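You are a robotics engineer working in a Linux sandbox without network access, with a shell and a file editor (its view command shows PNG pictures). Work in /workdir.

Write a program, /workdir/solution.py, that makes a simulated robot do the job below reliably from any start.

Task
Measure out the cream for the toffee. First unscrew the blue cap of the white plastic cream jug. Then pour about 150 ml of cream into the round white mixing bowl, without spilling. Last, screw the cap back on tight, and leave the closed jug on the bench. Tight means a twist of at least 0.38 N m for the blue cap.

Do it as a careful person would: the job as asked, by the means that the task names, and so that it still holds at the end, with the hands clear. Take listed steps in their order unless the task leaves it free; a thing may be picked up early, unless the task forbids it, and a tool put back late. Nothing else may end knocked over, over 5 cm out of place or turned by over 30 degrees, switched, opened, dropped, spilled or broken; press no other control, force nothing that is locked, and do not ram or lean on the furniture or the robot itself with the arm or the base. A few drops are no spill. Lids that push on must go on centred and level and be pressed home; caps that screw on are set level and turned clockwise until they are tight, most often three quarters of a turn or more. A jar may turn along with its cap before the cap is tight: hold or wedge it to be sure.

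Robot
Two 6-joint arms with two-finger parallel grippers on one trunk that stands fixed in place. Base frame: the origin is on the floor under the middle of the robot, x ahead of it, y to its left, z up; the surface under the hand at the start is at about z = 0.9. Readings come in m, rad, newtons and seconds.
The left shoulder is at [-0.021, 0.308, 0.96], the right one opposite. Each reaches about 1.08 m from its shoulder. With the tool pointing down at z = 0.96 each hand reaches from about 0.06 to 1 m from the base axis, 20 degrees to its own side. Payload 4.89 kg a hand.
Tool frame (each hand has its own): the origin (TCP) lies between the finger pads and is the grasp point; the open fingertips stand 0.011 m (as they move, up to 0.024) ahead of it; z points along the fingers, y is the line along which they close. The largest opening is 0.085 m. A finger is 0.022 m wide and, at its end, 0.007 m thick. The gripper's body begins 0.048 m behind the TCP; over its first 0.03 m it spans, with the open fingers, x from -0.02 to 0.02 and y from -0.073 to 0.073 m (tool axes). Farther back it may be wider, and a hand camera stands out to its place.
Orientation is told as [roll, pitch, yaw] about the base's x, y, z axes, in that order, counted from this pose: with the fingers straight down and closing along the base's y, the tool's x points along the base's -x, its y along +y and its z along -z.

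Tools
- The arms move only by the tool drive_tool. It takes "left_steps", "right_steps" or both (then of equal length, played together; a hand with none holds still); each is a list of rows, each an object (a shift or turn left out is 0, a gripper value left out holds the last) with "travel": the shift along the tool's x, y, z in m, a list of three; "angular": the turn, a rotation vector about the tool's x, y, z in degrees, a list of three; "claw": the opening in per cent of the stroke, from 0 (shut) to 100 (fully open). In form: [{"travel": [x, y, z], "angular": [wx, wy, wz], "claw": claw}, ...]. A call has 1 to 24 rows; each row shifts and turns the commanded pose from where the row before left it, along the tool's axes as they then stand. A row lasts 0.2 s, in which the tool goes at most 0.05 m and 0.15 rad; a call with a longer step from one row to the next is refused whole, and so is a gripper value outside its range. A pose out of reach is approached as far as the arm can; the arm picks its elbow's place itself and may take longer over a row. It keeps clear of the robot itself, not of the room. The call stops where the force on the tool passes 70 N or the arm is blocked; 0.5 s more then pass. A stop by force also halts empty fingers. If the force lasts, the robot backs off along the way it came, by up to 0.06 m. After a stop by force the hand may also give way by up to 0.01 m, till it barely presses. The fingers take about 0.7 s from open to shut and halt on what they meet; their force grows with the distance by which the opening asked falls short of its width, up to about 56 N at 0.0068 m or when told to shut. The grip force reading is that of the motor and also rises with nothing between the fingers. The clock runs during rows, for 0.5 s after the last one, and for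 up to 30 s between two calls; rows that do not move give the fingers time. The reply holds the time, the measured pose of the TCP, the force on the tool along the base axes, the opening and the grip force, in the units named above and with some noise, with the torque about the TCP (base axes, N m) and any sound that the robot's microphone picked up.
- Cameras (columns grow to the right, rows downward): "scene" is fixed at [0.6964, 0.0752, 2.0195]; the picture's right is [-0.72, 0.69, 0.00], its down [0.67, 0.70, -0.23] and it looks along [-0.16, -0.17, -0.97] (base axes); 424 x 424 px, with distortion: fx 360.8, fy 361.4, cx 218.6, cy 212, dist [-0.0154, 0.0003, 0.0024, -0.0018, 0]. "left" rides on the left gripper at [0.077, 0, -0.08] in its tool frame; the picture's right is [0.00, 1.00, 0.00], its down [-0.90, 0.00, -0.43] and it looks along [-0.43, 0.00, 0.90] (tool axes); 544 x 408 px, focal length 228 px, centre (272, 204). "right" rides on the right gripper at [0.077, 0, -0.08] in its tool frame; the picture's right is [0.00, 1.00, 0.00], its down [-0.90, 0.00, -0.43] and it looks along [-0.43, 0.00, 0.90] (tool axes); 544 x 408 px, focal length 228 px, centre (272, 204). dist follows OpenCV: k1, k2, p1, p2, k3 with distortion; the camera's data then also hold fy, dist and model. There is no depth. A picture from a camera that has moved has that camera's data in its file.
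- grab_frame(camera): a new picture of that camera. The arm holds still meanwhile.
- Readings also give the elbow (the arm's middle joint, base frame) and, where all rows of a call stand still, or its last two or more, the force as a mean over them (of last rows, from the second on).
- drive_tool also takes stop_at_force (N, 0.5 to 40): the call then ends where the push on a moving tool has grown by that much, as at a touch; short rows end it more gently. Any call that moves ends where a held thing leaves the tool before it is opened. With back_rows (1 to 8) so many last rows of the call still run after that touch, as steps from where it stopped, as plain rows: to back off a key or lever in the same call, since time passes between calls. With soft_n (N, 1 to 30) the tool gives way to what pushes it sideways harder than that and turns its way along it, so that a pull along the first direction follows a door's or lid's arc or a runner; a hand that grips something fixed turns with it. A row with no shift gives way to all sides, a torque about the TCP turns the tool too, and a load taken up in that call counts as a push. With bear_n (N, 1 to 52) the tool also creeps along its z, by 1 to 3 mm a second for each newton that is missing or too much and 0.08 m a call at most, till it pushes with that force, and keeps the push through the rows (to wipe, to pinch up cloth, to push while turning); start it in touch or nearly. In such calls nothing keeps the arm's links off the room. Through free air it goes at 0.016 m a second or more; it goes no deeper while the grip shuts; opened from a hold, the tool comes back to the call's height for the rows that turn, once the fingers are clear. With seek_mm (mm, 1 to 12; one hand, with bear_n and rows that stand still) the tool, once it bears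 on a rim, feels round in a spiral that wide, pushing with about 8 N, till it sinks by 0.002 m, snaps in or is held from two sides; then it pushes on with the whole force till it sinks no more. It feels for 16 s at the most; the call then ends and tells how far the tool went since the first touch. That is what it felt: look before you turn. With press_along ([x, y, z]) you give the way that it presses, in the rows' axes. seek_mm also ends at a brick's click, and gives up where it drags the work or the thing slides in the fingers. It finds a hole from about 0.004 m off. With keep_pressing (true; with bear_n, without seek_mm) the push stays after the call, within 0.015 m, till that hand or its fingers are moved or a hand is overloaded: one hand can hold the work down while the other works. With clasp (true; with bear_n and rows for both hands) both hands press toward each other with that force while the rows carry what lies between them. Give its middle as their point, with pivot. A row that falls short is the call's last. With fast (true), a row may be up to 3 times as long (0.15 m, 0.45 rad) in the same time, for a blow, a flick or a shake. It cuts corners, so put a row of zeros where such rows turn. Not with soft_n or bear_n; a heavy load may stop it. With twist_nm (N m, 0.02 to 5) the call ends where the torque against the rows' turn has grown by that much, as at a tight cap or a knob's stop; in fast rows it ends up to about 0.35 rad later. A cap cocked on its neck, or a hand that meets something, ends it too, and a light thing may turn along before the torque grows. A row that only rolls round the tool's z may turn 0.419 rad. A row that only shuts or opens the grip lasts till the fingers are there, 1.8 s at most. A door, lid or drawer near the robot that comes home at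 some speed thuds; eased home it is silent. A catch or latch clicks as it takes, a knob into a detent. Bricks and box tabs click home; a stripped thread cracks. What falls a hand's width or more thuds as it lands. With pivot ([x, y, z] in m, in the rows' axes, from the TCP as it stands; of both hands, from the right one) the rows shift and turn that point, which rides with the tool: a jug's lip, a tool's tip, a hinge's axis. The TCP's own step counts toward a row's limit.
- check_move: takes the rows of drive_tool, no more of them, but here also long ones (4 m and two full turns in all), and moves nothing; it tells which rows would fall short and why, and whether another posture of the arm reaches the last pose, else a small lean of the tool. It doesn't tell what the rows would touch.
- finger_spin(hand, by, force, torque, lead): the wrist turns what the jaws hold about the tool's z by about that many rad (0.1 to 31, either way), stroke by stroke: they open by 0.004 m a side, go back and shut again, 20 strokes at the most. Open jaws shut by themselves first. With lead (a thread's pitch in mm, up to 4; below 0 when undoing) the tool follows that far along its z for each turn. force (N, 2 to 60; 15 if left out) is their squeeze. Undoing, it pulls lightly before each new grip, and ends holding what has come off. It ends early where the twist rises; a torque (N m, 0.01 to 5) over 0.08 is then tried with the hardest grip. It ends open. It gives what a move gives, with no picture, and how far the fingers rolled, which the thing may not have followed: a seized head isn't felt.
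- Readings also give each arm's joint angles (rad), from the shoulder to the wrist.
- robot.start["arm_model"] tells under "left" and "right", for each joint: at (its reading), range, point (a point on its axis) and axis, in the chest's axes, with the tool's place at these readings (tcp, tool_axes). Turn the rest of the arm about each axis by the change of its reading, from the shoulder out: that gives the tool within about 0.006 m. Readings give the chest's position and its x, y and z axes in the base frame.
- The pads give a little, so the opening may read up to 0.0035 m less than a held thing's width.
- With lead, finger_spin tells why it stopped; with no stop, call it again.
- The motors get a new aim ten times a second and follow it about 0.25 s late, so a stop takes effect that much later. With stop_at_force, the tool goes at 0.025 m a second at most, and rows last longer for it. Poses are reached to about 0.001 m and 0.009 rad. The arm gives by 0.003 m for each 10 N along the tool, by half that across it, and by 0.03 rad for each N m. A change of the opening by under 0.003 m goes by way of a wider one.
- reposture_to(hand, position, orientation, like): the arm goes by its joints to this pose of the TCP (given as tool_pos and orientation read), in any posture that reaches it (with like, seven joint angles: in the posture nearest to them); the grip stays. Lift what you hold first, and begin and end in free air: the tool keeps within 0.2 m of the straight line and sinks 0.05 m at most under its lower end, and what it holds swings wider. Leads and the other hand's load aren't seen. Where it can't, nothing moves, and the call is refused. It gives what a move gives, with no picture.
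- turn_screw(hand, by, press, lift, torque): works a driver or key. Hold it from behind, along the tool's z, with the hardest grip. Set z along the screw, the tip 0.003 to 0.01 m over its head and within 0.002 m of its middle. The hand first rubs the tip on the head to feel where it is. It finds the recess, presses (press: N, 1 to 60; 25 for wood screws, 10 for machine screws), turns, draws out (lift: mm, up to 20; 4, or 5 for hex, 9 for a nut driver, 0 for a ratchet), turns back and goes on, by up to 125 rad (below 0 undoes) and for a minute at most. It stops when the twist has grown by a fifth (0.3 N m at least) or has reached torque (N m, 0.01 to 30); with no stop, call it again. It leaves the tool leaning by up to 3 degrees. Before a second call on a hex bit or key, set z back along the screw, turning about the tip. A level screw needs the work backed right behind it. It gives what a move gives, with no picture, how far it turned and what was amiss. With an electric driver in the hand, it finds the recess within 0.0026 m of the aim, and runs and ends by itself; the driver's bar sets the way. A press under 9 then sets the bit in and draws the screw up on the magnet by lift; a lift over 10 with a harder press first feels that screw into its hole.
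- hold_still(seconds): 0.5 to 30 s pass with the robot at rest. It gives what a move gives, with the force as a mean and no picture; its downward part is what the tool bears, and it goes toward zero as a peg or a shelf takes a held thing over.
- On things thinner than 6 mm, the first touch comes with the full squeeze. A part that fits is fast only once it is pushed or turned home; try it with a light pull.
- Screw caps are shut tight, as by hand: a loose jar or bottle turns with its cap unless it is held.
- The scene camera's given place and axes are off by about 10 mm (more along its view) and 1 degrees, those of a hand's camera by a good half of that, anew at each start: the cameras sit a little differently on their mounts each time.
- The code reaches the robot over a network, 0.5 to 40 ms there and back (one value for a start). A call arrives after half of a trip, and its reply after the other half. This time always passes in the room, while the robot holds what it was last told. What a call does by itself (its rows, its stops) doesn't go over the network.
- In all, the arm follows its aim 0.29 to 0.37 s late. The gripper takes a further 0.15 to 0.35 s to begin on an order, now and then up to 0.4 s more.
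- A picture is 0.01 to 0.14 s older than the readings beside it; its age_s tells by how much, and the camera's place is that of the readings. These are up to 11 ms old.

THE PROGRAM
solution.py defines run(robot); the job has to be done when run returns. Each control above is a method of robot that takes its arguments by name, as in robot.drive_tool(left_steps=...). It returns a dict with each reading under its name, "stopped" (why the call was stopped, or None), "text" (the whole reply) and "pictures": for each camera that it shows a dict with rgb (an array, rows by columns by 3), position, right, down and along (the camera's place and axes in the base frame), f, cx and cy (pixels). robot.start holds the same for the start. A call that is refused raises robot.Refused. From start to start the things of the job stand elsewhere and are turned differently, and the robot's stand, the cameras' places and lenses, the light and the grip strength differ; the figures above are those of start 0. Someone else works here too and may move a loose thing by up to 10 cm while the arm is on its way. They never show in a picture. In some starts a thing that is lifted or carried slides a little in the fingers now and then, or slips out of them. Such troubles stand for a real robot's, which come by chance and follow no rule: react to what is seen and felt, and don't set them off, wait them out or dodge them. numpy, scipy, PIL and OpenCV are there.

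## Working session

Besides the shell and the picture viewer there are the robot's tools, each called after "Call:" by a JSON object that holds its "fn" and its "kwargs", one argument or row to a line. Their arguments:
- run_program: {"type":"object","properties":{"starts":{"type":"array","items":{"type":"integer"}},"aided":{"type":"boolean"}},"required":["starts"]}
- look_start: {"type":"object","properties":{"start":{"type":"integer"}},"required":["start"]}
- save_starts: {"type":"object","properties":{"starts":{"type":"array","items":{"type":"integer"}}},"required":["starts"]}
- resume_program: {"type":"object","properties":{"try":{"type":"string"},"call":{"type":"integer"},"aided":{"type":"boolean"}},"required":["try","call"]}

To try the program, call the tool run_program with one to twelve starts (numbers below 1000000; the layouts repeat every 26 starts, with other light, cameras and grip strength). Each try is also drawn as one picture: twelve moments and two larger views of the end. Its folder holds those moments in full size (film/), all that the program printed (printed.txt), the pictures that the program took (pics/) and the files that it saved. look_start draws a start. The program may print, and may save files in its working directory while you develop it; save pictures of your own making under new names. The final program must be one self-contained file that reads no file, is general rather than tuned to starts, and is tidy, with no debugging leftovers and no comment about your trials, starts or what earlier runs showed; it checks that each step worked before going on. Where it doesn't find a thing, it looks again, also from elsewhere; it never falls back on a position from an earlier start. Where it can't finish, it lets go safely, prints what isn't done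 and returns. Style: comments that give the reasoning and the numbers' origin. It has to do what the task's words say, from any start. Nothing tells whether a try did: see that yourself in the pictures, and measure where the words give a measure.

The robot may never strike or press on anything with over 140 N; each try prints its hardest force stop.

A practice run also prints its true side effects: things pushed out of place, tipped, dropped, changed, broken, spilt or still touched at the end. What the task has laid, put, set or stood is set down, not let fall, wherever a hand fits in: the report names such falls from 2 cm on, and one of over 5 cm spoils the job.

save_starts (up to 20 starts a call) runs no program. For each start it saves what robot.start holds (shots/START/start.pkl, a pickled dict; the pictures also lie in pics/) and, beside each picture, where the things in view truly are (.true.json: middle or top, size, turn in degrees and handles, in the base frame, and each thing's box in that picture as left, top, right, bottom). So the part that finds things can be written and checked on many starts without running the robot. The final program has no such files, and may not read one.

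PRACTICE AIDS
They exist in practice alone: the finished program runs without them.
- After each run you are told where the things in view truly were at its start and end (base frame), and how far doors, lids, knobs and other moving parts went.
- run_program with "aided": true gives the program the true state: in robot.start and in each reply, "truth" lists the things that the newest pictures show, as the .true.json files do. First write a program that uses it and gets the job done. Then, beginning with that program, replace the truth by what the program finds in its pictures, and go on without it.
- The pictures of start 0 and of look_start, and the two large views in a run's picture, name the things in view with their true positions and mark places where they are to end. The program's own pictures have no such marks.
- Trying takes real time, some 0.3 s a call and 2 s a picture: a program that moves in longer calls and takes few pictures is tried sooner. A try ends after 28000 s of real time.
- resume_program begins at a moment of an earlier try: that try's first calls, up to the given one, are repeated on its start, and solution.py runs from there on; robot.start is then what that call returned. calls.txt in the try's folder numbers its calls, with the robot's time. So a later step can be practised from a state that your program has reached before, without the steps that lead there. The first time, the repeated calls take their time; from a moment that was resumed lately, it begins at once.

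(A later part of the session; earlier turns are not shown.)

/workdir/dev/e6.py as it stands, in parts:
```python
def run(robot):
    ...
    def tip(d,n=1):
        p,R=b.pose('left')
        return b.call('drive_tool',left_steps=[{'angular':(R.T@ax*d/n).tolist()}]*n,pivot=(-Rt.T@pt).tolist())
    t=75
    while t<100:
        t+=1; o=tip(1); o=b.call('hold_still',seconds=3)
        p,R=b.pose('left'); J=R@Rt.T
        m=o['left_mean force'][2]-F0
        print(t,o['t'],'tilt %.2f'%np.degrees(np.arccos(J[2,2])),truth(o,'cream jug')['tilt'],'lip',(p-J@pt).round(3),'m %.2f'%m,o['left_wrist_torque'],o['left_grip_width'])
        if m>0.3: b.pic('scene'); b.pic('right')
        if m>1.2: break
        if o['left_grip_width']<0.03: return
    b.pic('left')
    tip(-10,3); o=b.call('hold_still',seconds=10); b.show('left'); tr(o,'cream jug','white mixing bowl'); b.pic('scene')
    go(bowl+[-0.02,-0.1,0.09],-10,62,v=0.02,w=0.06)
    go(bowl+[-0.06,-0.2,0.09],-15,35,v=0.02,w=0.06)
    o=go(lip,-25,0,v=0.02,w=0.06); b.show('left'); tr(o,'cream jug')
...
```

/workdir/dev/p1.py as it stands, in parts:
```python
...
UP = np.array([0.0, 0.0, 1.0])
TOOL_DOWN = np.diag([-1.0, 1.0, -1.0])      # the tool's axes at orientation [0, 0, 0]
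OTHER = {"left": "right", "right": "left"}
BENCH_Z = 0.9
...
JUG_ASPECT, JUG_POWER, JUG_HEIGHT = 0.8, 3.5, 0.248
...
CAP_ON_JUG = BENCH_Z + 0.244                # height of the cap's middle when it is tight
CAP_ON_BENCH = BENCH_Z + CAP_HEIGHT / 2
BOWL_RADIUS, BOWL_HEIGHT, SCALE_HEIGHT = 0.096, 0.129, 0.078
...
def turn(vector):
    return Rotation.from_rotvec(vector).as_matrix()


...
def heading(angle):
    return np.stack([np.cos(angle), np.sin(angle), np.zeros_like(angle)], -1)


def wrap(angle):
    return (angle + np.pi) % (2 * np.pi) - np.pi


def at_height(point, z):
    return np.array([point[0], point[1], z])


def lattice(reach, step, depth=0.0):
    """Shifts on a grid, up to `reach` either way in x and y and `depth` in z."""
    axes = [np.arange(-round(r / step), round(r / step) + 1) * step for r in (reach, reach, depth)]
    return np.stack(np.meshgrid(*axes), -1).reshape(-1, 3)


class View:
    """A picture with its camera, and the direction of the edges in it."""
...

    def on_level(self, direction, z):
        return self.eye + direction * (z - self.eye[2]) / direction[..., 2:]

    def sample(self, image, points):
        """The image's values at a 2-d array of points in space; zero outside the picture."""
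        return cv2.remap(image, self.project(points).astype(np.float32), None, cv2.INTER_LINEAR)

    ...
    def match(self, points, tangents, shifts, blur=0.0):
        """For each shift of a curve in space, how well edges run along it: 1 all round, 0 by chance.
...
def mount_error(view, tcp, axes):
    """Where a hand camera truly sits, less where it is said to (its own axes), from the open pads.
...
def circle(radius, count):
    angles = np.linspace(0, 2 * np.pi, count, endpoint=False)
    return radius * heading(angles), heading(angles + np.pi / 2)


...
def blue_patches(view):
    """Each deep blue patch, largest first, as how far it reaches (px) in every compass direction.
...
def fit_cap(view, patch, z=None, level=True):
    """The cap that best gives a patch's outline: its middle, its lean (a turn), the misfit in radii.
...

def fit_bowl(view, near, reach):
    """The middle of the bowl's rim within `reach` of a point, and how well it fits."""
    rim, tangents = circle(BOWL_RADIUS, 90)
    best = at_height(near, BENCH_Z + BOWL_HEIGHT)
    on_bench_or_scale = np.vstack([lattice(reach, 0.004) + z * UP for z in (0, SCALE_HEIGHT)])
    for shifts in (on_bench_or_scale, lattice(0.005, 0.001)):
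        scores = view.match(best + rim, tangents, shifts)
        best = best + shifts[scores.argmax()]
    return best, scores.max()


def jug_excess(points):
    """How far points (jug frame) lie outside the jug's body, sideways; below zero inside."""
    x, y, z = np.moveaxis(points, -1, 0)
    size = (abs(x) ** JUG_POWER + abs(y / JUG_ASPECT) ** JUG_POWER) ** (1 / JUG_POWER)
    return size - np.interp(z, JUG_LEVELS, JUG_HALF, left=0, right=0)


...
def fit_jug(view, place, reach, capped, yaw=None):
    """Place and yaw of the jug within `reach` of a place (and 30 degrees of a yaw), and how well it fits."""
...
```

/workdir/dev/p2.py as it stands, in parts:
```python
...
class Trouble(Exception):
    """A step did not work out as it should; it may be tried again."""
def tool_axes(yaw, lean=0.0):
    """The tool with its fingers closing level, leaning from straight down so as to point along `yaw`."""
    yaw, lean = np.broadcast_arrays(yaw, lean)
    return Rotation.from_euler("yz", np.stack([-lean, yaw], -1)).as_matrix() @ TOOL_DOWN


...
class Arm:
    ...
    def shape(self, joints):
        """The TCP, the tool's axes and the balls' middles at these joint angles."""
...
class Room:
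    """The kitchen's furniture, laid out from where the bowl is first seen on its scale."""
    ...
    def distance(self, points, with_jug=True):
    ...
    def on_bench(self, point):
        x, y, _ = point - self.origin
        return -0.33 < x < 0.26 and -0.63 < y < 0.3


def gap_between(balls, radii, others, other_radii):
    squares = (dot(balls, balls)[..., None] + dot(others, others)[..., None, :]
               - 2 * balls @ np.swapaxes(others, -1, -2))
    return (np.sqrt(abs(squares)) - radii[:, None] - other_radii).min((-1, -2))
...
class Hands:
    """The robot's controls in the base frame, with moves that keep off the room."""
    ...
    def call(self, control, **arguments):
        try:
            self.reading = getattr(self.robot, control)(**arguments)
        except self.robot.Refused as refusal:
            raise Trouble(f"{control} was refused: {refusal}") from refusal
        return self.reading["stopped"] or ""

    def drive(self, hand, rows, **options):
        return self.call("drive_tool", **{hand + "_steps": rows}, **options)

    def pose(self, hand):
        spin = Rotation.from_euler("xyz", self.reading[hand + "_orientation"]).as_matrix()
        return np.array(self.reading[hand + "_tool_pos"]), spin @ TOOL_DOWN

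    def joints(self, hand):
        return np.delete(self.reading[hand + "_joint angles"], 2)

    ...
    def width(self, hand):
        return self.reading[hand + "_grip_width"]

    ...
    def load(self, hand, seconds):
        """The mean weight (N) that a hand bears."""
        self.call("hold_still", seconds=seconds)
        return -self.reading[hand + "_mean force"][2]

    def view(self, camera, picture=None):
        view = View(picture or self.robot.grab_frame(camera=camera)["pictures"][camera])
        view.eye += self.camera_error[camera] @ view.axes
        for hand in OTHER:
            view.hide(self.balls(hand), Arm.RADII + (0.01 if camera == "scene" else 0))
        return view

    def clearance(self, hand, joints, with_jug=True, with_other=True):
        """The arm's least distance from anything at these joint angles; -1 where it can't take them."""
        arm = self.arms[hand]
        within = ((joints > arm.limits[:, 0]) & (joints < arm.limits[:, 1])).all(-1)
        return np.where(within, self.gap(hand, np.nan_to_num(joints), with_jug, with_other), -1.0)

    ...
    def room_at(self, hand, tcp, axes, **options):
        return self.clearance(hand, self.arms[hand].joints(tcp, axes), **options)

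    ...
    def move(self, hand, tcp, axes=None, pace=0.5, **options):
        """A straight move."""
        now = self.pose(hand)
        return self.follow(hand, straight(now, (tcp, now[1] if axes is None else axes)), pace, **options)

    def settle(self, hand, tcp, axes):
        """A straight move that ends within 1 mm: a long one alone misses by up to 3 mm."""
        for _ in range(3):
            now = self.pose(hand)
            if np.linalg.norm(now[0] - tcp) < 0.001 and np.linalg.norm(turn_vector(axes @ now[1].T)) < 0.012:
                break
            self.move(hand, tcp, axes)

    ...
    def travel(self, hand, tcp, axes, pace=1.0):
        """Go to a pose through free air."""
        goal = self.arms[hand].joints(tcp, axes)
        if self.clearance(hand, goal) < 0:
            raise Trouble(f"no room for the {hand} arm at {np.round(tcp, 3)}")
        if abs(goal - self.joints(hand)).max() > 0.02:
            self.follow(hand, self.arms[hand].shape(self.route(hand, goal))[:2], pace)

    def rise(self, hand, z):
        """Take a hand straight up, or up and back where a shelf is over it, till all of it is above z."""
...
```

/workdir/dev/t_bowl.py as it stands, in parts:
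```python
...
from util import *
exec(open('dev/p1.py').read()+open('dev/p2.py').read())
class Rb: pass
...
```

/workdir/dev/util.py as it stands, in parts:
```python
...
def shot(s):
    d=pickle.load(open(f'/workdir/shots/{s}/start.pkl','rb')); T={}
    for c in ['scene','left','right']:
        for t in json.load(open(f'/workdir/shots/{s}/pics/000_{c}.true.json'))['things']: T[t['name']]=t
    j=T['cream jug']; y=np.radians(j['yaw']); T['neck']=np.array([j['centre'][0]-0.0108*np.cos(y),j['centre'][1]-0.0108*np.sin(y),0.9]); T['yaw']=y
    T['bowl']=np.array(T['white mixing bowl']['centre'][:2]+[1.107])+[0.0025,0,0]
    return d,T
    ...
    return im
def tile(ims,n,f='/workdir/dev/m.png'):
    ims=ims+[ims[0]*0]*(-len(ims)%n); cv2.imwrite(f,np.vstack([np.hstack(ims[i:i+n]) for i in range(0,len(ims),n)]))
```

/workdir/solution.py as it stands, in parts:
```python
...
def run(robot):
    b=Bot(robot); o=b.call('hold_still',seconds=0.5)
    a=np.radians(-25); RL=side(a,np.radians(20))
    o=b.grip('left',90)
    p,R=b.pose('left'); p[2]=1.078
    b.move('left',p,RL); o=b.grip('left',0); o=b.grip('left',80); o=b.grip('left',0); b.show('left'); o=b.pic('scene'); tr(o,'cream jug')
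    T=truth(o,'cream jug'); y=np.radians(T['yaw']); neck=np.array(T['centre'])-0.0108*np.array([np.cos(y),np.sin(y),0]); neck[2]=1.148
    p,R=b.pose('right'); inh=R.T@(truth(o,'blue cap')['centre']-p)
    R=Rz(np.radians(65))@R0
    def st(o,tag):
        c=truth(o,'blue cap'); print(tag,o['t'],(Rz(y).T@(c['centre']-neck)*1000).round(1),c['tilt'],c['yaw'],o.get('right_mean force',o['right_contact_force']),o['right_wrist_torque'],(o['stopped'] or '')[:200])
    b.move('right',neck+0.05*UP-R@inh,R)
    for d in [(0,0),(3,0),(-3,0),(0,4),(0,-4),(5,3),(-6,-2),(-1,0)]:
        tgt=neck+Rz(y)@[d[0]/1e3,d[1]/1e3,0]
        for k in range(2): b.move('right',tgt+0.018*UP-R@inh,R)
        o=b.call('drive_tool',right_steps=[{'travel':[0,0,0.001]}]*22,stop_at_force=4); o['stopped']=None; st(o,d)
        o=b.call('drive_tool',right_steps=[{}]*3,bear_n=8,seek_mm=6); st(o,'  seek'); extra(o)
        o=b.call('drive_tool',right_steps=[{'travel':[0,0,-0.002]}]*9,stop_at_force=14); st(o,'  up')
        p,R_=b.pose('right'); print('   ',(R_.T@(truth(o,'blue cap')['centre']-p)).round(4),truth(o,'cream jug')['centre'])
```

```bash
cd /workdir; cat runs/010_start7/printed.txt | cut -c1-260 | head -120; ls runs/010_start7 runs/010_start7/pics
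```

```text
gripped t 8.9 [0.4992, -0.1399, 1.149] [0.002, 0.0, -1.562] F [-1.05, 0.71, 0.01] T [0.01, -0.01, 0.02] w 0.0433 56.1 None
lifted t 11.5 [0.4995, -0.1403, 1.1669] [0.004, 0.0, -1.562] F [0.1, 0.07, -10.41] T [0.04, -0.02, 0.01] w 0.0433 56.1 None
 t 13.1 [0.5025, -0.1377, 1.168] [0.002, 0.002, -1.038] F [0.3, 0.1, -9.8] T [0.0, 0.02, 0.02] w 0.0433 56.8 None
    TRUE {'name': 'blue cap', 'centre': [0.503, -0.138, 1.163], 'yaw': -175.0, 'tilt': 0, 'foot_top_z': [1.155, 1.17]}
 t 14.6 [0.5063, -0.136, 1.1683] [-0.004, 0.003, -0.52] F [0.0, -0.5, -10.9] T [0.01, 0.01, 0.04] w 0.0433 56.9 None
    TRUE {'name': 'blue cap', 'centre': [0.507, -0.136, 1.163], 'yaw': -145.0, 'tilt': 0, 'foot_top_z': [1.155, 1.17]}
 t 16.2 [0.5111, -0.1347, 1.1672] [-0.004, 0.0, -0.002] F [0.1, -0.6, -9.4] T [0.04, 0.01, -0.02] w 0.0433 56.1 None
    TRUE {'name': 'blue cap', 'centre': [0.511, -0.135, 1.162], 'yaw': -116.0, 'tilt': 0, 'foot_top_z': [1.154, 1.169]}
 t 17.9 [0.5143, -0.1315, 1.1681] [0.003, -0.004, 0.524] F [0.1, 0.0, -10.1] T [0.0, 0.02, -0.03] w 0.0433 56.3 None
    TRUE {'name': 'blue cap', 'centre': [0.515, -0.131, 1.162], 'yaw': -86.0, 'tilt': 1, 'foot_top_z': [1.155, 1.17]}
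 t 19.3 [0.5176, -0.1295, 1.1686] [0.0, 0.0, 1.037] F [0.8, 0.0, -11.3] T [-0.03, -0.02, 0.02] w 0.0433 56.3 None
    TRUE {'name': 'blue cap', 'centre': [0.518, -0.129, 1.163], 'yaw': -56.0, 'tilt': 0, 'foot_top_z': [1.155, 1.17]}
 t 20.9 [0.5222, -0.1287, 1.1678] [0.002, 0.002, 1.56] F [0.4, -0.3, -10.6] T [-0.02, -0.01, 0.01] w 0.0433 56.8 None
    TRUE {'name': 'blue cap', 'centre': [0.522, -0.128, 1.162], 'yaw': -26.0, 'tilt': 0, 'foot_top_z': [1.154, 1.169]}
levelled t 24.9 [0.5226, -0.1285, 1.1682] [-0.002, 0.009, 1.558] F [0.9, 0.2, -10.2] T [-0.01, 0.02, 0.02] w 0.0433 55.9 None
    TRUE {'name': 'cream jug', 'centre': [0.532, -0.134, 1.042], 'yaw': -26.0, 'tilt': 1, 'foot_top_z': [0.917, 1.166]}
STOP stopped in row 9 (right hand): the force on the tool changed by as much as was asked; the commanded pose now lies on the row's line, as far along as the tool got
 t 27.2 [0.5213, -0.1283, 1.1507] [0.0, 0.007, 1.558] F [-0.3, -0.7, -7.9] T [0.01, 0.05, 0.01] w 0.0433 56.8 stopped in row 9 (right hand): the force on the tool changed by as much as was asked; the commanded pose now lies on the row's line, as far along as t
    TRUE {'name': 'cream jug', 'centre': [0.531, -0.134, 1.024], 'yaw': -26.0, 'tilt': 0, 'foot_top_z': [0.9, 1.149]}
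 t 28.3 [0.5215, -0.1283, 1.1508] [-0.002, 0.007, 1.558] F [-0.23, -0.26, -8.86] T [0.02, 0.03, -0.01] w 0.0433 56.2 None
    TRUE {'name': 'cream jug', 'centre': [0.531, -0.134, 1.024], 'yaw': -26.0, 'tilt': 0, 'foot_top_z': [0.9, 1.148]}
    TRUE {'name': 'blue cap', 'centre': [0.521, -0.13, 1.144], 'yaw': -26.0, 'tilt': 0, 'foot_top_z': [1.137, 1.151]}
 t 37.0 [0.5207, -0.13, 1.0753] [0.017, -1.223, -0.454] F [0.2, 0.1, -0.4] T [-0.01, -0.01, 0.01] w 0.0855 0.0 None
gripped t 39.1 [0.521, -0.1294, 1.0774] [-0.002, -1.223, -0.437] F [-0.09, 1.55, 2.29] T [-0.11, 0.02, -0.01] w 0.0586 54.3 None
    TRUE {'name': 'cream jug', 'centre': [0.531, -0.134, 1.024], 'yaw': -26.0, 'tilt': 0, 'foot_top_z': [0.9, 1.149]}
    TRUE {'name': 'blue cap', 'centre': [0.521, -0.13, 1.144], 'yaw': -26.0, 'tilt': 0, 'foot_top_z': [1.137, 1.151]}
 t 40.6 [0.5196, -0.13, 1.1526] [0.003, 0.0, 1.567] F [0.6, 0.0, -0.3] T [-0.02, -0.04, 0.02] w 0.0851 0.1 None
 t 77.3 [0.5212, -0.1291, 1.1631] [0.007, 0.0, 2.96] F [-0.7, -0.6, 0.4] T [0.0, -0.03, 0.0] w 0.0431 56.4 it has come off its thread and is still held
 t 77.3 [0.5205, -0.1294, 1.0777] [0.004, -1.227, -0.44] F [-0.8, -0.2, -0.3] T [0.02, 0.04, 0.01] w 0.0578 52.8 it has come off its thread and is still held
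    >> ['fingers rolled: -7.679', 'strokes: 3', 'stopped: it has come off its thread and is still held']
    TRUE {'name': 'cream jug', 'centre': [0.53, -0.134, 1.024], 'yaw': -25.0, 'tilt': 0, 'foot_top_z': [0.9, 1.148]}
    TRUE {'name': 'blue cap', 'centre': [0.521, -0.129, 1.153], 'yaw': 54.0, 'tilt': 0, 'foot_top_z': [1.145, 1.16]}
35 t 88.4 [0.5691, -0.0783, 1.1476] [-1.117, -0.885, 0.75] F [0.6, 0.0, -10.4] T [0.6, -0.12, -0.01] w 0.0577 51.1 None
62 t 91.4 [0.6107, 0.0049, 1.176] [-1.395, -0.458, 1.009] F [0.2, -0.3, -10.0] T [0.94, -0.2, -0.02] w 0.0577 50.4 None
    TRUE {'name': 'cream jug', 'centre': [0.612, -0.044, 1.147], 'yaw': -11.0, 'tilt': 57, 'foot_top_z': [1.041, 1.253]}
0.33 t 92.7 [0.6139, 0.0263, 1.1786] [-1.421, -0.393, 1.023] F [0.1, -0.8, -9.9] T [0.97, -0.19, 0.03] w 0.0577 49.9 None
    TRUE {'name': 'cream jug', 'centre': [0.615, -0.024, 1.153], 'yaw': -11.0, 'tilt': 61, 'foot_top_z': [1.053, 1.253]}
    >> ["left joints allow a turn about the tool's z of: [4.189, -1.745]"]
0.66 t 94.0 [0.6207, 0.0484, 1.1807] [-1.455, -0.321, 1.03] F [-1.2, -0.2, -10.0] T [0.91, -0.18, 0.0] w 0.0577 50.2 None
    TRUE {'name': 'cream jug', 'centre': [0.621, -0.004, 1.159], 'yaw': -11.0, 'tilt': 66, 'foot_top_z': [1.066, 1.252]}
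    >> ["left joints allow a turn about the tool's z of: [4.189, -1.745]"]
    >> ["left joints allow a turn about the tool's z of: [4.363, -1.745]"]
75 t 95.3 [0.6244, 0.0721, 1.1814] [-1.478, -0.248, 1.04] F [0.1, -0.5, -9.8] T [1.0, -0.15, -0.04] w 0.0577 50.5 None
    TRUE {'name': 'cream jug', 'centre': [0.625, 0.018, 1.164], 'yaw': -11.0, 'tilt': 70, 'foot_top_z': [1.078, 1.249]}
 t 105.9 [0.6248, 0.0719, 1.1821] [-1.48, -0.241, 1.042] F [0.07, -0.03, -10.29] T [1.0, -0.2, -0.03] w 0.0577 50.5 None
76 110.3 tilt 76.37 71 lip [0.638 0.142 1.186] m 0.01 [0.99, -0.22, -0.02] 0.0577
77 114.7 tilt 77.18 72 lip [0.637 0.142 1.187] m -0.03 [1.0, -0.21, -0.04] 0.0577
78 119.0 tilt 78.20 73 lip [0.637 0.142 1.186] m 0.03 [1.01, -0.18, 0.0] 0.0577
79 123.4 tilt 79.30 74 lip [0.637 0.142 1.185] m -0.03 [0.97, -0.2, -0.01] 0.0577
80 127.8 tilt 80.24 75 lip [0.637 0.142 1.186] m -0.13 [0.98, -0.19, -0.03] 0.0577
81 132.2 tilt 81.31 76 lip [0.637 0.142 1.186] m 0.06 [1.01, -0.18, -0.02] 0.0577
82 137.4 tilt 82.16 77 lip [0.636 0.141 1.186] m -0.05 [0.98, -0.18, -0.01] 0.0577
83 141.8 tilt 83.28 78 lip [0.636 0.141 1.187] m -0.01 [1.01, -0.17, 0.02] 0.0577
84 146.1 tilt 84.09 79 lip [0.636 0.142 1.187] m -0.04 [0.93, -0.16, 0.0] 0.0577
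85 150.5 tilt 85.25 80 lip [0.636 0.142 1.187] m -0.19 [0.95, -0.18, -0.02] 0.0577
86 155.8 tilt 86.37 81 lip [0.636 0.141 1.187] m 0.28 [0.9, -0.18, 0.03] 0.0577
87 160.1 tilt 87.09 82 lip [0.637 0.143 1.187] m 0.58 [0.88, -0.15, 0.03] 0.0577
88 164.6 tilt 88.25 83 lip [0.637 0.142 1.187] m 0.92 [0.8, -0.18, 0.03] 0.0577
89 169.0 tilt 89.25 84 lip [0.637 0.142 1.187] m 1.43 [0.81, -0.18, 0.03] 0.0577
 t 180.9 [0.6243, 0.072, 1.188] [-1.51, -0.173, 1.045] F [-0.02, 0.04, -8.66] T [0.87, -0.18, -0.01] w 0.0577 49.3 None
    TRUE {'name': 'cream jug', 'centre': [0.624, 0.017, 1.174], 'yaw': -11.0, 'tilt': 75, 'foot_top_z': [1.097, 1.252]}
    TRUE {'name': 'white mixing bowl', 'centre': [0.642, 0.172, 1.042], 'yaw': 180.0, 'tilt': 0, 'foot_top_z': [0.978, 1.107]}
 t 187.8 [0.5216, -0.1282, 1.1057] [-0.031, -1.231, -0.407] F [0.1, 0.3, -8.8] T [-0.03, 0.02, 0.0] w 0.0577 49.9 None
    TRUE {'name': 'cream jug', 'centre': [0.531, -0.13, 1.05], 'yaw': -27.0, 'tilt': 4, 'foot_top_z': [0.922, 1.177]}
STOP stopped in row 12 (left hand): the force on the tool changed by as much as was asked; the commanded pose now lies on the row's line, as far along as the tool got
 t 190.8 [0.522, -0.1273, 1.0818] [-0.121, -1.237, -0.323] F [-0.1, 1.1, -7.4] T [-0.04, 0.01, 0.02] w 0.0577 49.7 stopped in row 12 (left hand): the force on the tool changed by as much as was asked; the commanded pose now lies on the row's line, as far along
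    TRUE {'name': 'cream jug', 'centre': [0.532, -0.131, 1.026], 'yaw': -27.0, 'tilt': 3, 'foot_top_z': [0.9, 1.152]}
 t 192.3 [0.522, -0.1273, 1.0825] [-0.122, -1.239, -0.321] F [-0.07, -0.17, -8.59] T [0.0, 0.0, 0.03] w 0.0577 49.8 None
runs/010_start7:
calls.txt
film
film.png
pics
printed.txt
solution.py

runs/010_start7/pics:
000_left.json
000_left.png
000_right.json
000_right.png
000_scene.json
000_scene.png
004_right.json
004_right.png
027_right.json
027_right.png
034_left.json
034_left.png
035_right.json
035_right.png
039_right.json
039_right.png
040_left.json
040_left.png
042_right.json
042_right.png
043_left.json
043_left.png
053_scene.json
053_scene.png
054_left.json
054_left.png
055_right.json
055_right.png
088_scene.json
088_scene.png
089_right.json
089_right.png
092_scene.json
092_scene.png
093_right.json
093_right.png
096_scene.json
096_scene.png
097_right.json
097_right.png
098_left.json
098_left.png
102_scene.json
102_scene.png
109_left.json
109_left.png
```

```bash
cd /workdir; python3 - <<'E'
s=open('dev/p1.py').read()
old=s[s.index("def fit_bowl"):s.index("def jug_excess")]
new='''def fit_bowl(view, near, reach):
    """The middle of the bowl's rim within `reach` of a point and at its height, and how well it fits."""
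    rim, tangents = circle(BOWL_RADIUS, 90)
    for shifts in (lattice(reach, 0.003), lattice(0.004, 0.001)):
        scores = view.match(near + rim, tangents, shifts)
        near = near + shifts[scores.argmax()]
    return near, scores.max()


'''
s=s.replace(old,new)
old=s[s.index("    def on_level"):s.index("    def sample")]
s=s.replace(old,"")
open('dev/p1.py','w').write(s)
E
cat > dev/p3.py <<'E'


# ---------------------------------------------------------------- the job

WANTED_ML = 150
NEWTONS_PER_ML = 0.00981        # cream is as dense as water to within 1 %
EMPTY_JUG_NEWTONS = 0.5
# The tilt at which cream reaches the lip, by the millilitres in the jug; worked out from its shape.
FILL_ML, BRIM_DEGREES = [329, 538, 749, 963, 1200, 1327, 1410], [92, 88, 84, 80, 75, 70, 60]

# The jug is worked on to the right of the scale, clear of shelf and rack, with its handle turned
# away from the left hand. Its body is wider than the jaws, so that hand takes it by the waist; a
# roll of the wrist then tips it to the left, over the bowl.
WORK_SPOT, WORK_YAW = np.array([-0.12, -0.30, 0.0]), np.radians(-25)
WAIST, WAIST_LEAN, WAIST_WIDTH = 0.177 * UP, np.radians(70), 0.059
LIP = np.array([0.0, 0.014, JUG_HEIGHT])
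CAP_WIDTH, NECK_WIDTH = 0.043, 0.027
TOP_GRIP_Z = CAP_ON_JUG + 0.005         # the fingertips just clear the handle
HOVER_Z = CAP_ON_JUG + 0.085            # from here the hand's camera sees the whole jug, past a held cap
# Where a hand waits and looks over the bench: x, y, z from the foot of the scale, yaw, lean.
LOOKOUTS = {"left": [(-0.22, 0.08, 0.42, 0.0, 0.4), (-0.3, 0.0, 0.45, -0.7, 0.5)],
            "right": [(-0.33, -0.4, 0.42, 0.0, 0.3), (-0.15, -0.3, 0.45, 0.0, 0.0), (-0.2, -0.42, 0.35, 0.3, 0.7)]}
CAP_WAITS = np.array([-0.19, -0.42, 0.36])


class Job:
    def __init__(self, robot):
        self.hands = Hands(robot)
        self.room = None
        self.capped = True              # whether the cap sits on the jug
        self.place = self.yaw = None    # the jug, as it was last seen
        self.full_weight = None         # of the open jug before any was poured

    # ------------------------------------------------------------ looking

    def survey(self):
        """Find the bowl, and with it the furniture; true up the cameras."""
        hands = self.hands
        for hand in OTHER:
            error, score = mount_error(View(hands.picture(hand)), *hands.pose(hand))
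            if score > 0.3:
                hands.camera_error[hand] = error
        ahead = np.array([0.6, 0.05, BENCH_Z + SCALE_HEIGHT + BOWL_HEIGHT])
        for camera in ("scene", "left", "right"):
            rough, score = fit_bowl(hands.view(camera), ahead, 0.35)
            if score > 0.55:
                break
        else:
            raise Trouble("the bowl is not to be seen")
        self.room = hands.room = Room(rough)
        self.park("left")
        # The scene camera's tilt makes up to 0.035 m on the bench; the nearer camera is the better one.
        rim, score = fit_bowl(hands.view("left"), rough, 0.06)
        scene = hands.view("scene")
        rough, scene_score = fit_bowl(scene, rim, 0.06)
        if min(score, scene_score) < 0.45:
            raise Trouble("the cameras don't agree on the bowl")
        hands.camera_error["scene"] += scene.axes @ (rim - rough)
        self.room = hands.room = Room(rim)

    def park(self, hand, lookout=0):
        *offset, yaw, lean = LOOKOUTS[hand][lookout]
        self.hands.travel(hand, self.room.origin + offset, tool_axes(yaw, lean))

    def search(self, name, spot):
        """Apply `spot` to pictures from one place after another till it finds the thing."""
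        found = spot(self.hands.view("scene"))
        for hand, lookout in (("right", 0), ("right", 1), ("right", 2), ("left", 1), ("left", 0)):
            if found is not None:
                break
            self.park(hand, lookout)
            found = spot(self.hands.view("scene"))
            if found is None:
                found = spot(self.hands.view(hand))
        if found is None:
            raise Trouble(f"the {name} is not to be seen")
        return found

    def spot_cap(self, view, z, misfit):
        fits = [fit_cap(view, patch, z) for patch in blue_patches(view)]
        fits = [fit for fit in fits if fit[2] < misfit and self.room.on_bench(fit[0])]
        return min(fits, key=lambda fit: fit[2])[0] if fits else None

    def spot_jug(self, view):
        """The jug's place and yaw: by its cap, or, while it is open, by its outline anywhere on the free bench."""
        if self.capped:
            cap = self.spot_cap(view, CAP_ON_JUG, 0.19)
            fits = [] if cap is None else [fit_jug(view, cap, 0.012, True)]
        else:
            cells = [cell for cell in self.room.origin + lattice(0.6, 0.1) if self.room.is_free(cell, 0.0)]
            fits = [fit_jug(view, cell, 0.05, False) for cell in cells]
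            fits = [fit for fit in fits if self.room.is_free(fit[0], 0.02)]
        best = max(fits, key=lambda fit: fit[2], default=(None, None, 0))
        log("spot_jug", *best, sorted(round(f[2], 2) for f in fits)[-5:])
        return best[:2] if best[2] > 0.42 else None

    def find_jug(self):
        self.place, self.yaw = self.search("jug", self.spot_jug)
        self.room.jug = self.place

    def check_jug(self, hand, yaw=None):
        """Measure the jug from close by, to 2 mm, and see that nobody has moved it away."""
        view = self.hands.view(hand)
        near = self.spot_cap(view, CAP_ON_JUG, 0.08) if self.capped else self.place
        if near is not None:
            place, yaw, score = fit_jug(view, near, 0.004 if self.capped else 0.032, self.capped, yaw)
            log("check_jug", near, place, np.degrees(yaw), score, "was", self.place, np.degrees(self.yaw))
            if self.capped:
                place = at_height(near, BENCH_Z)
            if score > 0.33 and np.linalg.norm(place - self.place) < 0.035:
                self.place, self.yaw = place, yaw
                self.room.jug = place
                return
        raise Trouble("the jug is not where it was")

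    def check_bowl(self):
        """Find the bowl again, as it may have been moved; gives its shift."""
        for camera in ("scene", "right", "scene"):
            rim, score = fit_bowl(self.hands.view(camera), self.room.bowl, 0.12)
            log("check_bowl", camera, rim, score)
            if score > 0.5:
                shift, self.room.bowl = rim - self.room.bowl, rim
                return shift
        raise Trouble("the bowl is not to be seen")

    def cap_in_hand(self):
        """The held cap's middle from the TCP, and its upward axis, both in the tool's axes."""
        view = self.hands.view("right")
        tcp, axes = self.hands.pose("right")
        for patch in blue_patches(view)[:1]:
            middle, lean, misfit = fit_cap(view, patch, level=False)
            log("cap_in_hand", (middle - tcp) @ axes, np.degrees(lean @ axes), misfit, "level", (fit_cap(view, patch)[0] - tcp) @ axes, fit_cap(view, patch)[2])
            if misfit < 0.05 and np.linalg.norm(middle - tcp) < 0.035:
                return (middle - tcp) @ axes, turn(lean)[:, 2] @ axes
        raise Trouble("the cap is not to be seen in the hand")

    def holds(self, hand, width):
        return abs(self.hands.width(hand) - width) < 0.006

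    # ------------------------------------------------------------ handling the jug

    def carry_way(self, share):
        """Points on the jug's way to the work spot: first away from the scale, then along it."""
        goal = self.room.origin + WORK_SPOT
        share = share[:, None]
        way = self.place + (goal - self.place) * np.hstack([share ** 2, 1 - (1 - share) ** 2, share])
        return way + (TOP_GRIP_Z - BENCH_Z) * UP

    def plan_carry(self):
        """Hand, yaw and lean for a grip on the jug's top, and the part of the needed turn that it can make.

        By the shelf or the rack only a leaning hand fits, and the turn may then take a second grip.
        """
        needed = wrap(WORK_YAW - self.yaw)
        # The cap is round, but the open neck has to be taken across its flat sides.
        yaws = self.yaw + np.radians(np.arange(0, 360, 15 if self.capped else 180))
        yaw, lean, part = (a.reshape(-1, 1) for a in np.meshgrid(yaws, np.radians([0, 20, 35, 50, 65]), [1, 0.5, 0]))
        share = np.array([0, *np.linspace(0, 1, 7), 1])
        axes = tool_axes(yaw + part * needed * share, lean)
        tcps = self.carry_way(share) - np.array([0.08] + [0] * 7 + [0.08])[:, None] * axes[..., 2]
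        plans = []
        for hand in ("right", "left") if self.capped else ("left",):
            joints = self.hands.arms[hand].joints(tcps, axes)
            gap = self.hands.clearance(hand, joints, with_jug=False, with_other=hand == "right").min(1)
            gap[abs(np.diff(joints, axis=1)).max((1, 2)) > 2] = -1      # the wrist would pass its end
            # In order of weight: room to spare, getting done with one grip, the right hand, an upright hand.
            cost = (100 * np.maximum(0.035 - gap, 0) + 1000 * (gap < 0.008) + 0.5 * (hand == "left")
                    + (0.5 * (1 - part) * abs(needed) + 0.5 * lean)[:, 0]
                    + 0.05 * np.nan_to_num(abs(joints[:, 0] - self.hands.joints(hand))).max(1))
            i = cost.argmin()
            plans.append((cost[i], hand, yaw[i, 0] - self.yaw, lean[i, 0], part[i, 0] * needed))
            log("plan", hand, cost[i], gap[i], np.degrees(plans[-1][2:]))
        if min(plans)[0] > 1000:
            raise Trouble("there is no room to take hold of the jug")
        return min(plans)[1:]

    def carry_jug(self):
        """Take the jug by its top toward the work spot."""
        hands = self.hands
        hand, across, lean, spin = self.plan_carry()
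        self.park(OTHER[hand])
        axes = tool_axes(self.yaw + across, lean)
        hands.travel(hand, at_height(self.place, TOP_GRIP_Z) - 0.08 * axes[:, 2], axes)
        self.check_jug(hand, self.yaw)
        if not self.capped:
            axes = tool_axes(self.yaw + across, lean)
        top = at_height(self.place, TOP_GRIP_Z)
        self.take(hand, top, axes, 0.05 * axes[:, 2], CAP_WIDTH if self.capped else NECK_WIDTH)
        # Low over the bench, but with room for it to slide a little in the fingers.
        lift = 0.02 * UP
        hands.move(hand, top + lift, pace=0.2)
        share = np.linspace(0, 1, 40)
        hands.follow(hand, (self.carry_way(share) + lift, turn(share[:, None] * spin * UP) @ axes), pace=0.6)
        self.set_down(hand, 0.19)
        tcp, axes = hands.pose(hand)
        self.place, self.yaw = at_height(tcp, BENCH_Z), wrap(self.yaw + spin)
        self.room.jug = self.place
        hands.move(hand, tcp - 0.08 * axes[:, 2])

    def take(self, hand, tcp, axes, approach, width):
        """Feel along `approach` to a grip, shut the fingers and check what they hold by its width."""
        hands = self.hands
        hands.settle(hand, tcp - approach, axes)
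        if hands.move(hand, tcp, axes, stop_at_force=3):
            raise Trouble(f"the {hand} hand met something on its way in")
        hands.settle(hand, tcp, axes)
        hands.grip(hand, 0)
        if not self.holds(hand, width):
            raise Trouble(f"the {hand} hand shut to {hands.width(hand):.3f} m, not {width}")

    def set_down(self, hand, hang):
        """Stand the jug on the bench and let go. Its centre of mass hangs `hang` under the TCP."""
        hands = self.hands
        weights, torques = zip(*[(hands.load(hand, 0.5), hands.reading[hand + "_wrist_torque"]) for _ in range(6)])
        weight = np.mean(weights)
        if weight > 3:
            # A jug that has turned in the fingers pulls at the wrist like a pendulum; that tells its lean.
            tcp, axes = hands.pose(hand)
            lean = np.clip(at_height(np.mean(torques, 0), 0) / (weight * hang), -0.25, 0.25)
            log("set_down", weight, np.degrees(lean))
            hands.move(hand, tcp, turn(lean) @ axes)
            if not hands.move(hand, tcp - 0.05 * UP, pace=0.07, stop_at_force=0.75 * weight):
                raise Trouble("the bench was not felt under the jug")
        hands.grip(hand, 100)

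    def hover(self):
        """The right hand over the jug, its camera to the side, from where the handle shows best."""
        self.hands.travel("right", at_height(self.place, HOVER_Z), tool_axes(WORK_YAW + np.pi / 2))
        self.check_jug("right")

    def at_work_spot(self):
        return np.linalg.norm(self.place - self.room.origin - WORK_SPOT) < 0.035 and abs(self.yaw - WORK_YAW) < 0.22

    def hold_jug(self):
        """Get the jug to the work spot and into the left hand; the right hand ends over it."""
        if self.holds("left", WAIST_WIDTH):
            return
        if self.place is None:
            self.find_jug()
        for _ in range(5):
            if self.at_work_spot():
                if self.hands.pose("left")[1][2, 2] < -0.5:
                    self.park("left")
                self.hover()
                if self.at_work_spot():
                    break
            self.carry_jug()
        else:
            raise Trouble("the jug could not be brought to the work spot")
        self.hands.travel("left", self.place + WAIST - 0.11 * heading(self.yaw), tool_axes(self.yaw, WAIST_LEAN))
        self.check_jug("right", self.yaw)
        self.take("left", self.place + WAIST, tool_axes(self.yaw, WAIST_LEAN), 0.07 * heading(self.yaw), WAIST_WIDTH)
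        self.check_jug("right", self.yaw)

    # ------------------------------------------------------------ the three steps

    def unscrew(self):
        hands = self.hands
        if not self.capped:
            return
        self.hold_jug()
        self.lower_onto_cap(TOP_GRIP_Z)
        for _ in range(3):
            stop = hands.call("finger_spin", hand="right", by=-12, force=50, torque=1.5, lead=-3)
            if stop:
                break
        if "come off" not in stop:
            raise Trouble(f"the cap did not come off: {stop}")
        self.capped = False
        tcp = hands.pose("right")[0]
        if hands.move("right", tcp + 0.025 * UP, stop_at_force=8):
            self.capped = True
            raise Trouble("the cap still hangs on its thread")
        hands.move("right", at_height(tcp, HOVER_Z))
        self.cap_in_hand()

    def lower_onto_cap(self, z):
        hands, axes = self.hands, tool_axes(WORK_YAW + np.pi / 2)
        hands.settle("right", at_height(self.place, z + 0.03), axes)
        if hands.move("right", at_height(self.place, z), axes, stop_at_force=5):
            raise Trouble("the right hand met something on its way to the cap")
        hands.settle("right", at_height(self.place, z), axes)

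    def pour(self):
        hands = self.hands
        self.hold_jug()
        hands.travel("right", self.room.origin + CAP_WAITS, tool_axes(0.5))
        self.check_bowl()
        tcp, axes = hands.pose("left")
        lip = self.place + turn(self.yaw * UP) @ LIP
        pivot, grip = (lip - tcp) @ axes, turn(-self.yaw * UP) @ axes
        hands.move("left", tcp + 0.03 * UP, pace=0.2)
        weight = hands.load("left", 30)
        if weight < 3:
            raise Trouble("the jug did not come up with the hand")
        if self.full_weight is None:
            self.full_weight = weight
        brim = np.interp((weight - EMPTY_JUG_NEWTONS) / NEWTONS_PER_ML, FILL_ML, BRIM_DEGREES)
        log("weight", weight, "brim", brim)

        def way():
            """The hand's poses from the work spot to the bowl, through these places of the lip, yaws and tilts."""
            bowl = self.room.bowl
            stations = np.array([[*lip + 0.03 * UP, np.degrees(self.yaw), 0],
                                 [*bowl + [-0.06, -0.2, 0.09], -15, 0.5 * (brim - 12)],
                                 [*bowl + [-0.02, -0.1, 0.09], -10, brim - 18],
                                 [*bowl + [-0.005, -0.03, 0.08], -10, brim - 12]])
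            steps = np.vstack([np.linspace(a, b, 15) for a, b in zip(stations, stations[1:])])
            poses = Rotation.from_euler("ZX", steps[:, 3:] * [1, -1], degrees=True).as_matrix() @ grip
            return steps[:, :3] - poses @ pivot, poses

        tcps, poses = way()
        log("way gap", hands.room_at("left", tcps, poses, with_jug=False).min())
        hands.follow("left", (tcps, poses), pace=0.5)
        log("tilted weight", hands.load("left", 20))
        shift = self.check_bowl()
        if np.linalg.norm(shift) > 0.015:
            for step in (0.07 * UP, shift, -0.07 * UP):
                hands.move("left", hands.pose("left")[0] + step, pace=0.3)

        def tip(degrees):
            count = int(np.ceil(abs(degrees) / 3))
            stop = hands.drive("left", [{"angular": (-grip[0] * degrees / count).tolist()}] * count, pivot=pivot.tolist())
            if stop or not self.holds("left", WAIST_WIDTH):
                raise Trouble(stop or "the jug has left the hand")

        poured = (self.full_weight - weight) / NEWTONS_PER_ML
        tipped = 14
        for _ in range(4):
            if poured > WANTED_ML - 8:
                break
            tipped -= 3
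            tip(tipped)
            tipped += self.trickle(tip, poured)
            tip(-tipped)
            poured = (self.full_weight - hands.load("left", 20)) / NEWTONS_PER_ML
            log("POURED", poured)
        tcps, poses = way()
        hands.follow("left", (tcps[::-1], poses[::-1]), pace=0.5)
        hands.settle("left", tcps[0], poses[0])
        self.set_down("left", 0.125)
        tcp, axes = hands.pose("left")
        hands.move("left", tcp - 0.11 * heading(self.yaw), pace=0.3)

    def trickle(self, tip, poured):
        """Tip on, a little at a time, till the jug has grown lighter by the wanted amount; gives the degrees."""
        hands = self.hands
        times, amounts, tipped = [hands.reading["t"] - t for t in (9, 6, 3, 0)], [poured] * 4, 0.0
        while tipped < 25:
            amounts.append((self.full_weight - hands.load("left", 2)) / NEWTONS_PER_ML)
            times.append(hands.reading["t"] - 1)
            flow, poured = np.polyfit(np.array(times[-6:]) - hands.reading["t"], amounts[-6:], 1)
            log("trickle", times[-1], tipped, amounts[-1], flow, poured, hands.reading["left_wrist_torque"])
            if poured + flow > WANTED_ML - 2:
                break
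            if poured + 9 * flow < WANTED_ML + 10 and flow < 5:
                step = 1.0 if poured < 15 else 0.4
                tip(step)
                tipped += step
        return tipped

    def screw_on(self):
        hands = self.hands
        if not self.capped and not self.holds("right", CAP_WIDTH):
            self.fetch_cap()
        self.hold_jug()
        if not self.capped:
            self.seat_cap()
        self.lower_onto_cap(TOP_GRIP_Z + 0.003)
        rolled = 0.0
        for _ in range(3):
            stop = hands.call("finger_spin", hand="right", by=14, force=30, torque=0.6, lead=3)
            rolled += hands.reading["fingers rolled"]
            if stop:
                break
        log("rolled", rolled)
        if "rose to the torque" not in stop:
            raise Trouble(f"the cap did not come tight: {stop}")
        hands.grip("right", 100)
        hands.move("right", at_height(self.place, HOVER_Z))
        self.hover()
        self.log_cap()

    def log_cap(self):
        view = self.hands.view("right")
        for patch in blue_patches(view)[:1]:
            log("cap free", fit_cap(view, patch), fit_cap(view, patch, level=False))

    def seat_cap(self):
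        hands = self.hands
        offset, upward = self.cap_in_hand()
        axes = tool_axes(WORK_YAW + np.pi / 2)
        lean = np.cross(axes @ upward, UP)
        if np.linalg.norm(lean) > 0.05:
            axes = turn(lean) @ axes
        seated = at_height(self.place, CAP_ON_JUG + 0.003) - axes @ offset
        hands.settle("right", seated + 0.022 * UP, axes)
        hands.move("right", seated - 0.006 * UP, axes, pace=0.03, stop_at_force=4)
        log("touch", hands.pose("right")[0] - seated)
        if hands.pose("right")[0][2] > seated[2] + 0.003:
            hands.drive("right", [{}] * 3, bear_n=8, seek_mm=6)
            log("seek", hands.pose("right")[0] - seated)
        if abs(hands.pose("right")[0][2] - seated[2]) > 0.005:
            raise Trouble("the cap did not find the neck")
        hands.grip("right", 100)
        self.capped = True
        hands.move("right", at_height(self.place, HOVER_Z), tool_axes(WORK_YAW + np.pi / 2))
        self.check_jug("right", self.yaw)
        self.log_cap()

    def fetch_cap(self):
        hands = self.hands
        hands.grip("right", 100)
        cap = self.search("cap", lambda view: self.spot_cap(view, CAP_ON_BENCH, 0.19))
        log("CAP LIES", cap)
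        raise SystemExit

    def stand_back(self):
        """Let go of the jug and take both hands out of the way; a cap that is off stays in the hand."""
        hands = self.hands
        if self.room is None:
            return
        for hand in ("right", "left"):
            if hand == "left" or self.capped or not self.holds(hand, CAP_WIDTH):
                hands.grip(hand, 100)
            hands.rise(hand, BENCH_Z + JUG_HEIGHT + 0.04)
            self.park(hand)
        self.place = self.room.jug = None

    def attempt(self, step):
        for _ in range(6):
            try:
                step()
                return True
            except Trouble as trouble:
                print(f"{step.__name__}: {trouble}")
                self.stand_back()
        return False


def run(robot):
    job = Job(robot)
    for step in (job.survey, job.unscrew, job.pour, job.screw_on):
        if not job.attempt(step):
            print("not done:", step.__name__)
            break
    job.stand_back()
E
python3 - <<'E'
s=open('/workdir/dev/p2.py').read()
s=s.replace('''    def view(self, camera, picture=None):
        view = View(picture or self.robot.grab_frame(camera=camera)["pictures"][camera])
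''','''    def picture(self, camera):
        return self.robot.grab_frame(camera=camera)["pictures"][camera]

    def view(self, camera):
        view = View(self.picture(camera))
''')
s=s.replace('''        return -0.33 < x < 0.26 and -0.63 < y < 0.3
''','''        return -0.33 < x < 0.26 and -0.63 < y < 0.3

    def is_free(self, point, radius):
        """Whether a place on the bench has this much free room round it."""
        return self.on_bench(point) and self.distance(at_height(point, BENCH_Z + 0.07), with_jug=False) > radius
''')
open('/workdir/dev/p2.py','w').write(s)
E
cat > dev/dbg.py <<'E'


# ---- development logging (not part of the final file)
import time as _time
np.set_printoptions(precision=4, suppress=True, linewidth=200)
_now = [0.0]
def log(*a):
    print(f"[{_now[0]:.0f}]", *[f"{x:.3f}" if isinstance(x, (float, np.floating)) else x for x in a])
_call = Hands.call
def _logged(self, control, **k):
    stop = _call(self, control, **k)
    r = self.reading; _now[0] = r["t"]
    if stop or control == "finger_spin":
        log("  STOP", control, stop[:110], r.get("fingers rolled", ""))
    with open("trace.txt", "a") as f:
        print(r["t"], control, {a: (len(b) if a.endswith("steps") else b) for a, b in k.items()},
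              *[(h[0], r[h + "_tool_pos"], r[h + "_orientation"], r.get(h + "_mean force", r[h + "_contact_force"]), r[h + "_wrist_torque"], r[h + "_grip_width"]) for h in OTHER], stop,
              [l for l in r["text"].split("\n") if not l.startswith(("left", "right", "chest", "t:", "truth", "stopped"))], file=f)
    return stop
Hands.call = _logged
_pic = Hands.picture
def _picture(self, camera):
    o = self.robot.grab_frame(camera=camera)
    for t in o.get("truth", []):
        if t["name"] in ("cream jug", "blue cap"):
            log("    true", t["name"], t["centre"], t["yaw"], t["tilt"])
    return o["pictures"][camera]
Hands.picture = _picture
_run = run
def run(robot):
    t0 = _time.time()
    try:
        _run(robot)
    except SystemExit:
        pass
    log("END real", _time.time() - t0, "cpu", _time.process_time())
E
cat > dev/mk.sh <<'E'
cd /workdir; cat dev/p1.py dev/p2.py dev/p3.py dev/dbg.py > solution.py; python3 -c "import ast;ast.parse(open('solution.py').read())"
E
cat > dev/t_plan.py <<'E'
"""Kinematic dry run with true places: checks the planners."""
import sys; sys.path.insert(0,'/workdir/dev')
from util import *
exec(open('dev/p1.py').read()+open('dev/p2.py').read()+open('dev/p3.py').read())
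L=[]
def log(*a): L.append(a)
class Rb:
    class Refused(Exception): pass
def mk(s,place=None,yaw=None):
    d,T=shot(s); r=Rb(); r.start=dict(d); J=Job(r); H=J.hands; H.mins=[]; H.rows=0
    def follow(hand,path,pace=1.0,**o):
        q=H.arms[hand].joints(*path)
        g=H.clearance(hand,q,with_jug=False); H.mins.append((round(float(g[3:].min()),3),hand[0],sys._getframe(1).f_code.co_name,sys._getframe(2).f_code.co_name,sys._getframe(3).f_code.co_name))
        assert not np.isnan(q).any()
        if abs(np.diff(q,axis=0)).max()>1: H.mins.append((-9,'jump'))
        touch=sys._getframe(2).f_code.co_name=='set_down' and 'stop_at_force' in o
        i=24 if touch else -1
        H.reading[hand+'_tool_pos']=path[0][i]; H.reading[hand+'_orientation']=Rotation.from_matrix(path[1][i]@TOOL_DOWN).as_euler('xyz'); H.reading[hand+'_joint angles']=np.insert(q[i],2,0)
        return touch
    H.follow=follow; H.grip=lambda h,p:0; H.load=lambda h,t:10; H.reading['left_wrist_torque']=H.reading['right_wrist_torque']=[0,0,0]
    J.holds=lambda h,w:sys._getframe(1).f_code.co_name=='take'
    J.check_jug=lambda *a:None
    J.room=H.room=Room(T['bowl'])
    J.place=T['neck'] if place is None else J.room.origin+place; J.yaw=wrap(T['yaw']) if yaw is None else yaw; J.room.jug=J.place
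    return J,H
if __name__=='__main__':
  rnd=np.random.default_rng(int(sys.argv[2]) if len(sys.argv)>2 else 0)
  for s in range(26):
    L.clear(); t0=time.time()
    if sys.argv[1]=='true': J,H=mk(s)
    elif sys.argv[1]=='rand': J,H=mk(s,np.array([rnd.uniform(-.26,.19),rnd.uniform(-.54,-.17),0]),rnd.uniform(-3.14,3.14))
    else: J,H=mk(s,np.array([rnd.uniform(-.26,.12),rnd.uniform(-.42,-.17),0]),rnd.uniform(-3.14,3.14)); J.capped=False
    p0=(J.place-J.room.origin)[:2].round(2),round(np.degrees(J.yaw))
    try:
        J.park('left'); J.hold_jug(); H.travel("right", J.room.origin + CAP_WAITS, tool_axes(0.5)); J.hover(); J.stand_back()
        if sys.argv[1]=='true':
            for a in (("right", 0), ("right", 1), ("right", 2), ("left", 1), ("left", 0)): J.park(*a)
        res='ok'
    except Trouble as t: res='TROUBLE '+str(t)
    print(s,*p0,res,[(l[1][0],round(l[2],1),l[4].round().astype(int).tolist()) for l in L if l[0]=='plan'].__repr__().replace('np.float64',''),sorted(H.mins)[:2],'%.1fs'%(time.time()-t0),flush=True)
E
python3 dev/t_plan.py true 2>&1 | cut -c1-330
```

```text
Traceback (most recent call last):
  File "/workdir/dev/t_plan.py", line 35, in <module>
    J.park('left'); J.hold_jug(); H.travel("right", J.room.origin + CAP_WAITS, tool_axes(0.5)); J.hover(); J.stand_back()
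                    ~~~~~~~~~~^^
  File "<string>", line 807, in hold_jug
  File "<string>", line 740, in carry_jug
  File "<string>", line 719, in plan_carry
  File "<string>", line 282, in tool_axes
  File "scipy/spatial/transform/_rotation.pyx", line 1428, in scipy.spatial.transform._rotation.Rotation.from_euler
  File "scipy/spatial/transform/_rotation.pyx", line 541, in scipy.spatial.transform._rotation._format_angles
ValueError: Expected `angles` to be at most 2-dimensional with width equal to number of axes specified, got (360, 9, 2) for shape
```

```bash
cd /workdir; python3 - <<'E'
s=open('dev/p1.py').read()
s=s.replace('''    return Rotation.from_rotvec(vector).as_matrix()
''','''    return Rotation.from_rotvec(vector.reshape(-1, 3)).as_matrix().reshape(*vector.shape, 3)
''')
open('dev/p1.py','w').write(s)
s=open('dev/p2.py').read()
s=s.replace('''    yaw, lean = np.broadcast_arrays(yaw, lean)
    return Rotation.from_euler("yz", np.stack([-lean, yaw], -1)).as_matrix() @ TOOL_DOWN
''','''    return turn(np.multiply.outer(yaw, UP)) @ turn(np.multiply.outer(lean, [0, -1, 0])) @ TOOL_DOWN
''')
open('dev/p2.py','w').write(s)
E
python3 dev/t_plan.py true 2>&1 | cut -c1-330
```

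```text
Traceback (most recent call last):
  File "/workdir/dev/t_plan.py", line 35, in <module>
    J.park('left'); J.hold_jug(); H.travel("right", J.room.origin + CAP_WAITS, tool_axes(0.5)); J.hover(); J.stand_back()
                                  ~~~~~~~~^^^^^^^^^^^^^^^^^^^^^^^^^^^^^^^^^^^^^^^^^^^^^^^^^^^^
  File "<string>", line 549, in travel
  File "/workdir/dev/t_plan.py", line 13, in follow
    g=H.clearance(hand,q,with_jug=False); H.mins.append((round(float(g[3:].min()),3),hand[0],sys._getframe(1).f_code.co_name,sys._getframe(2).f_code.co_name,sys._getframe(3).f_code.co_name))
                                                                                                                                                             ~~~~~~~~~~~~~^^^
ValueError: call stack is not deep enough
```

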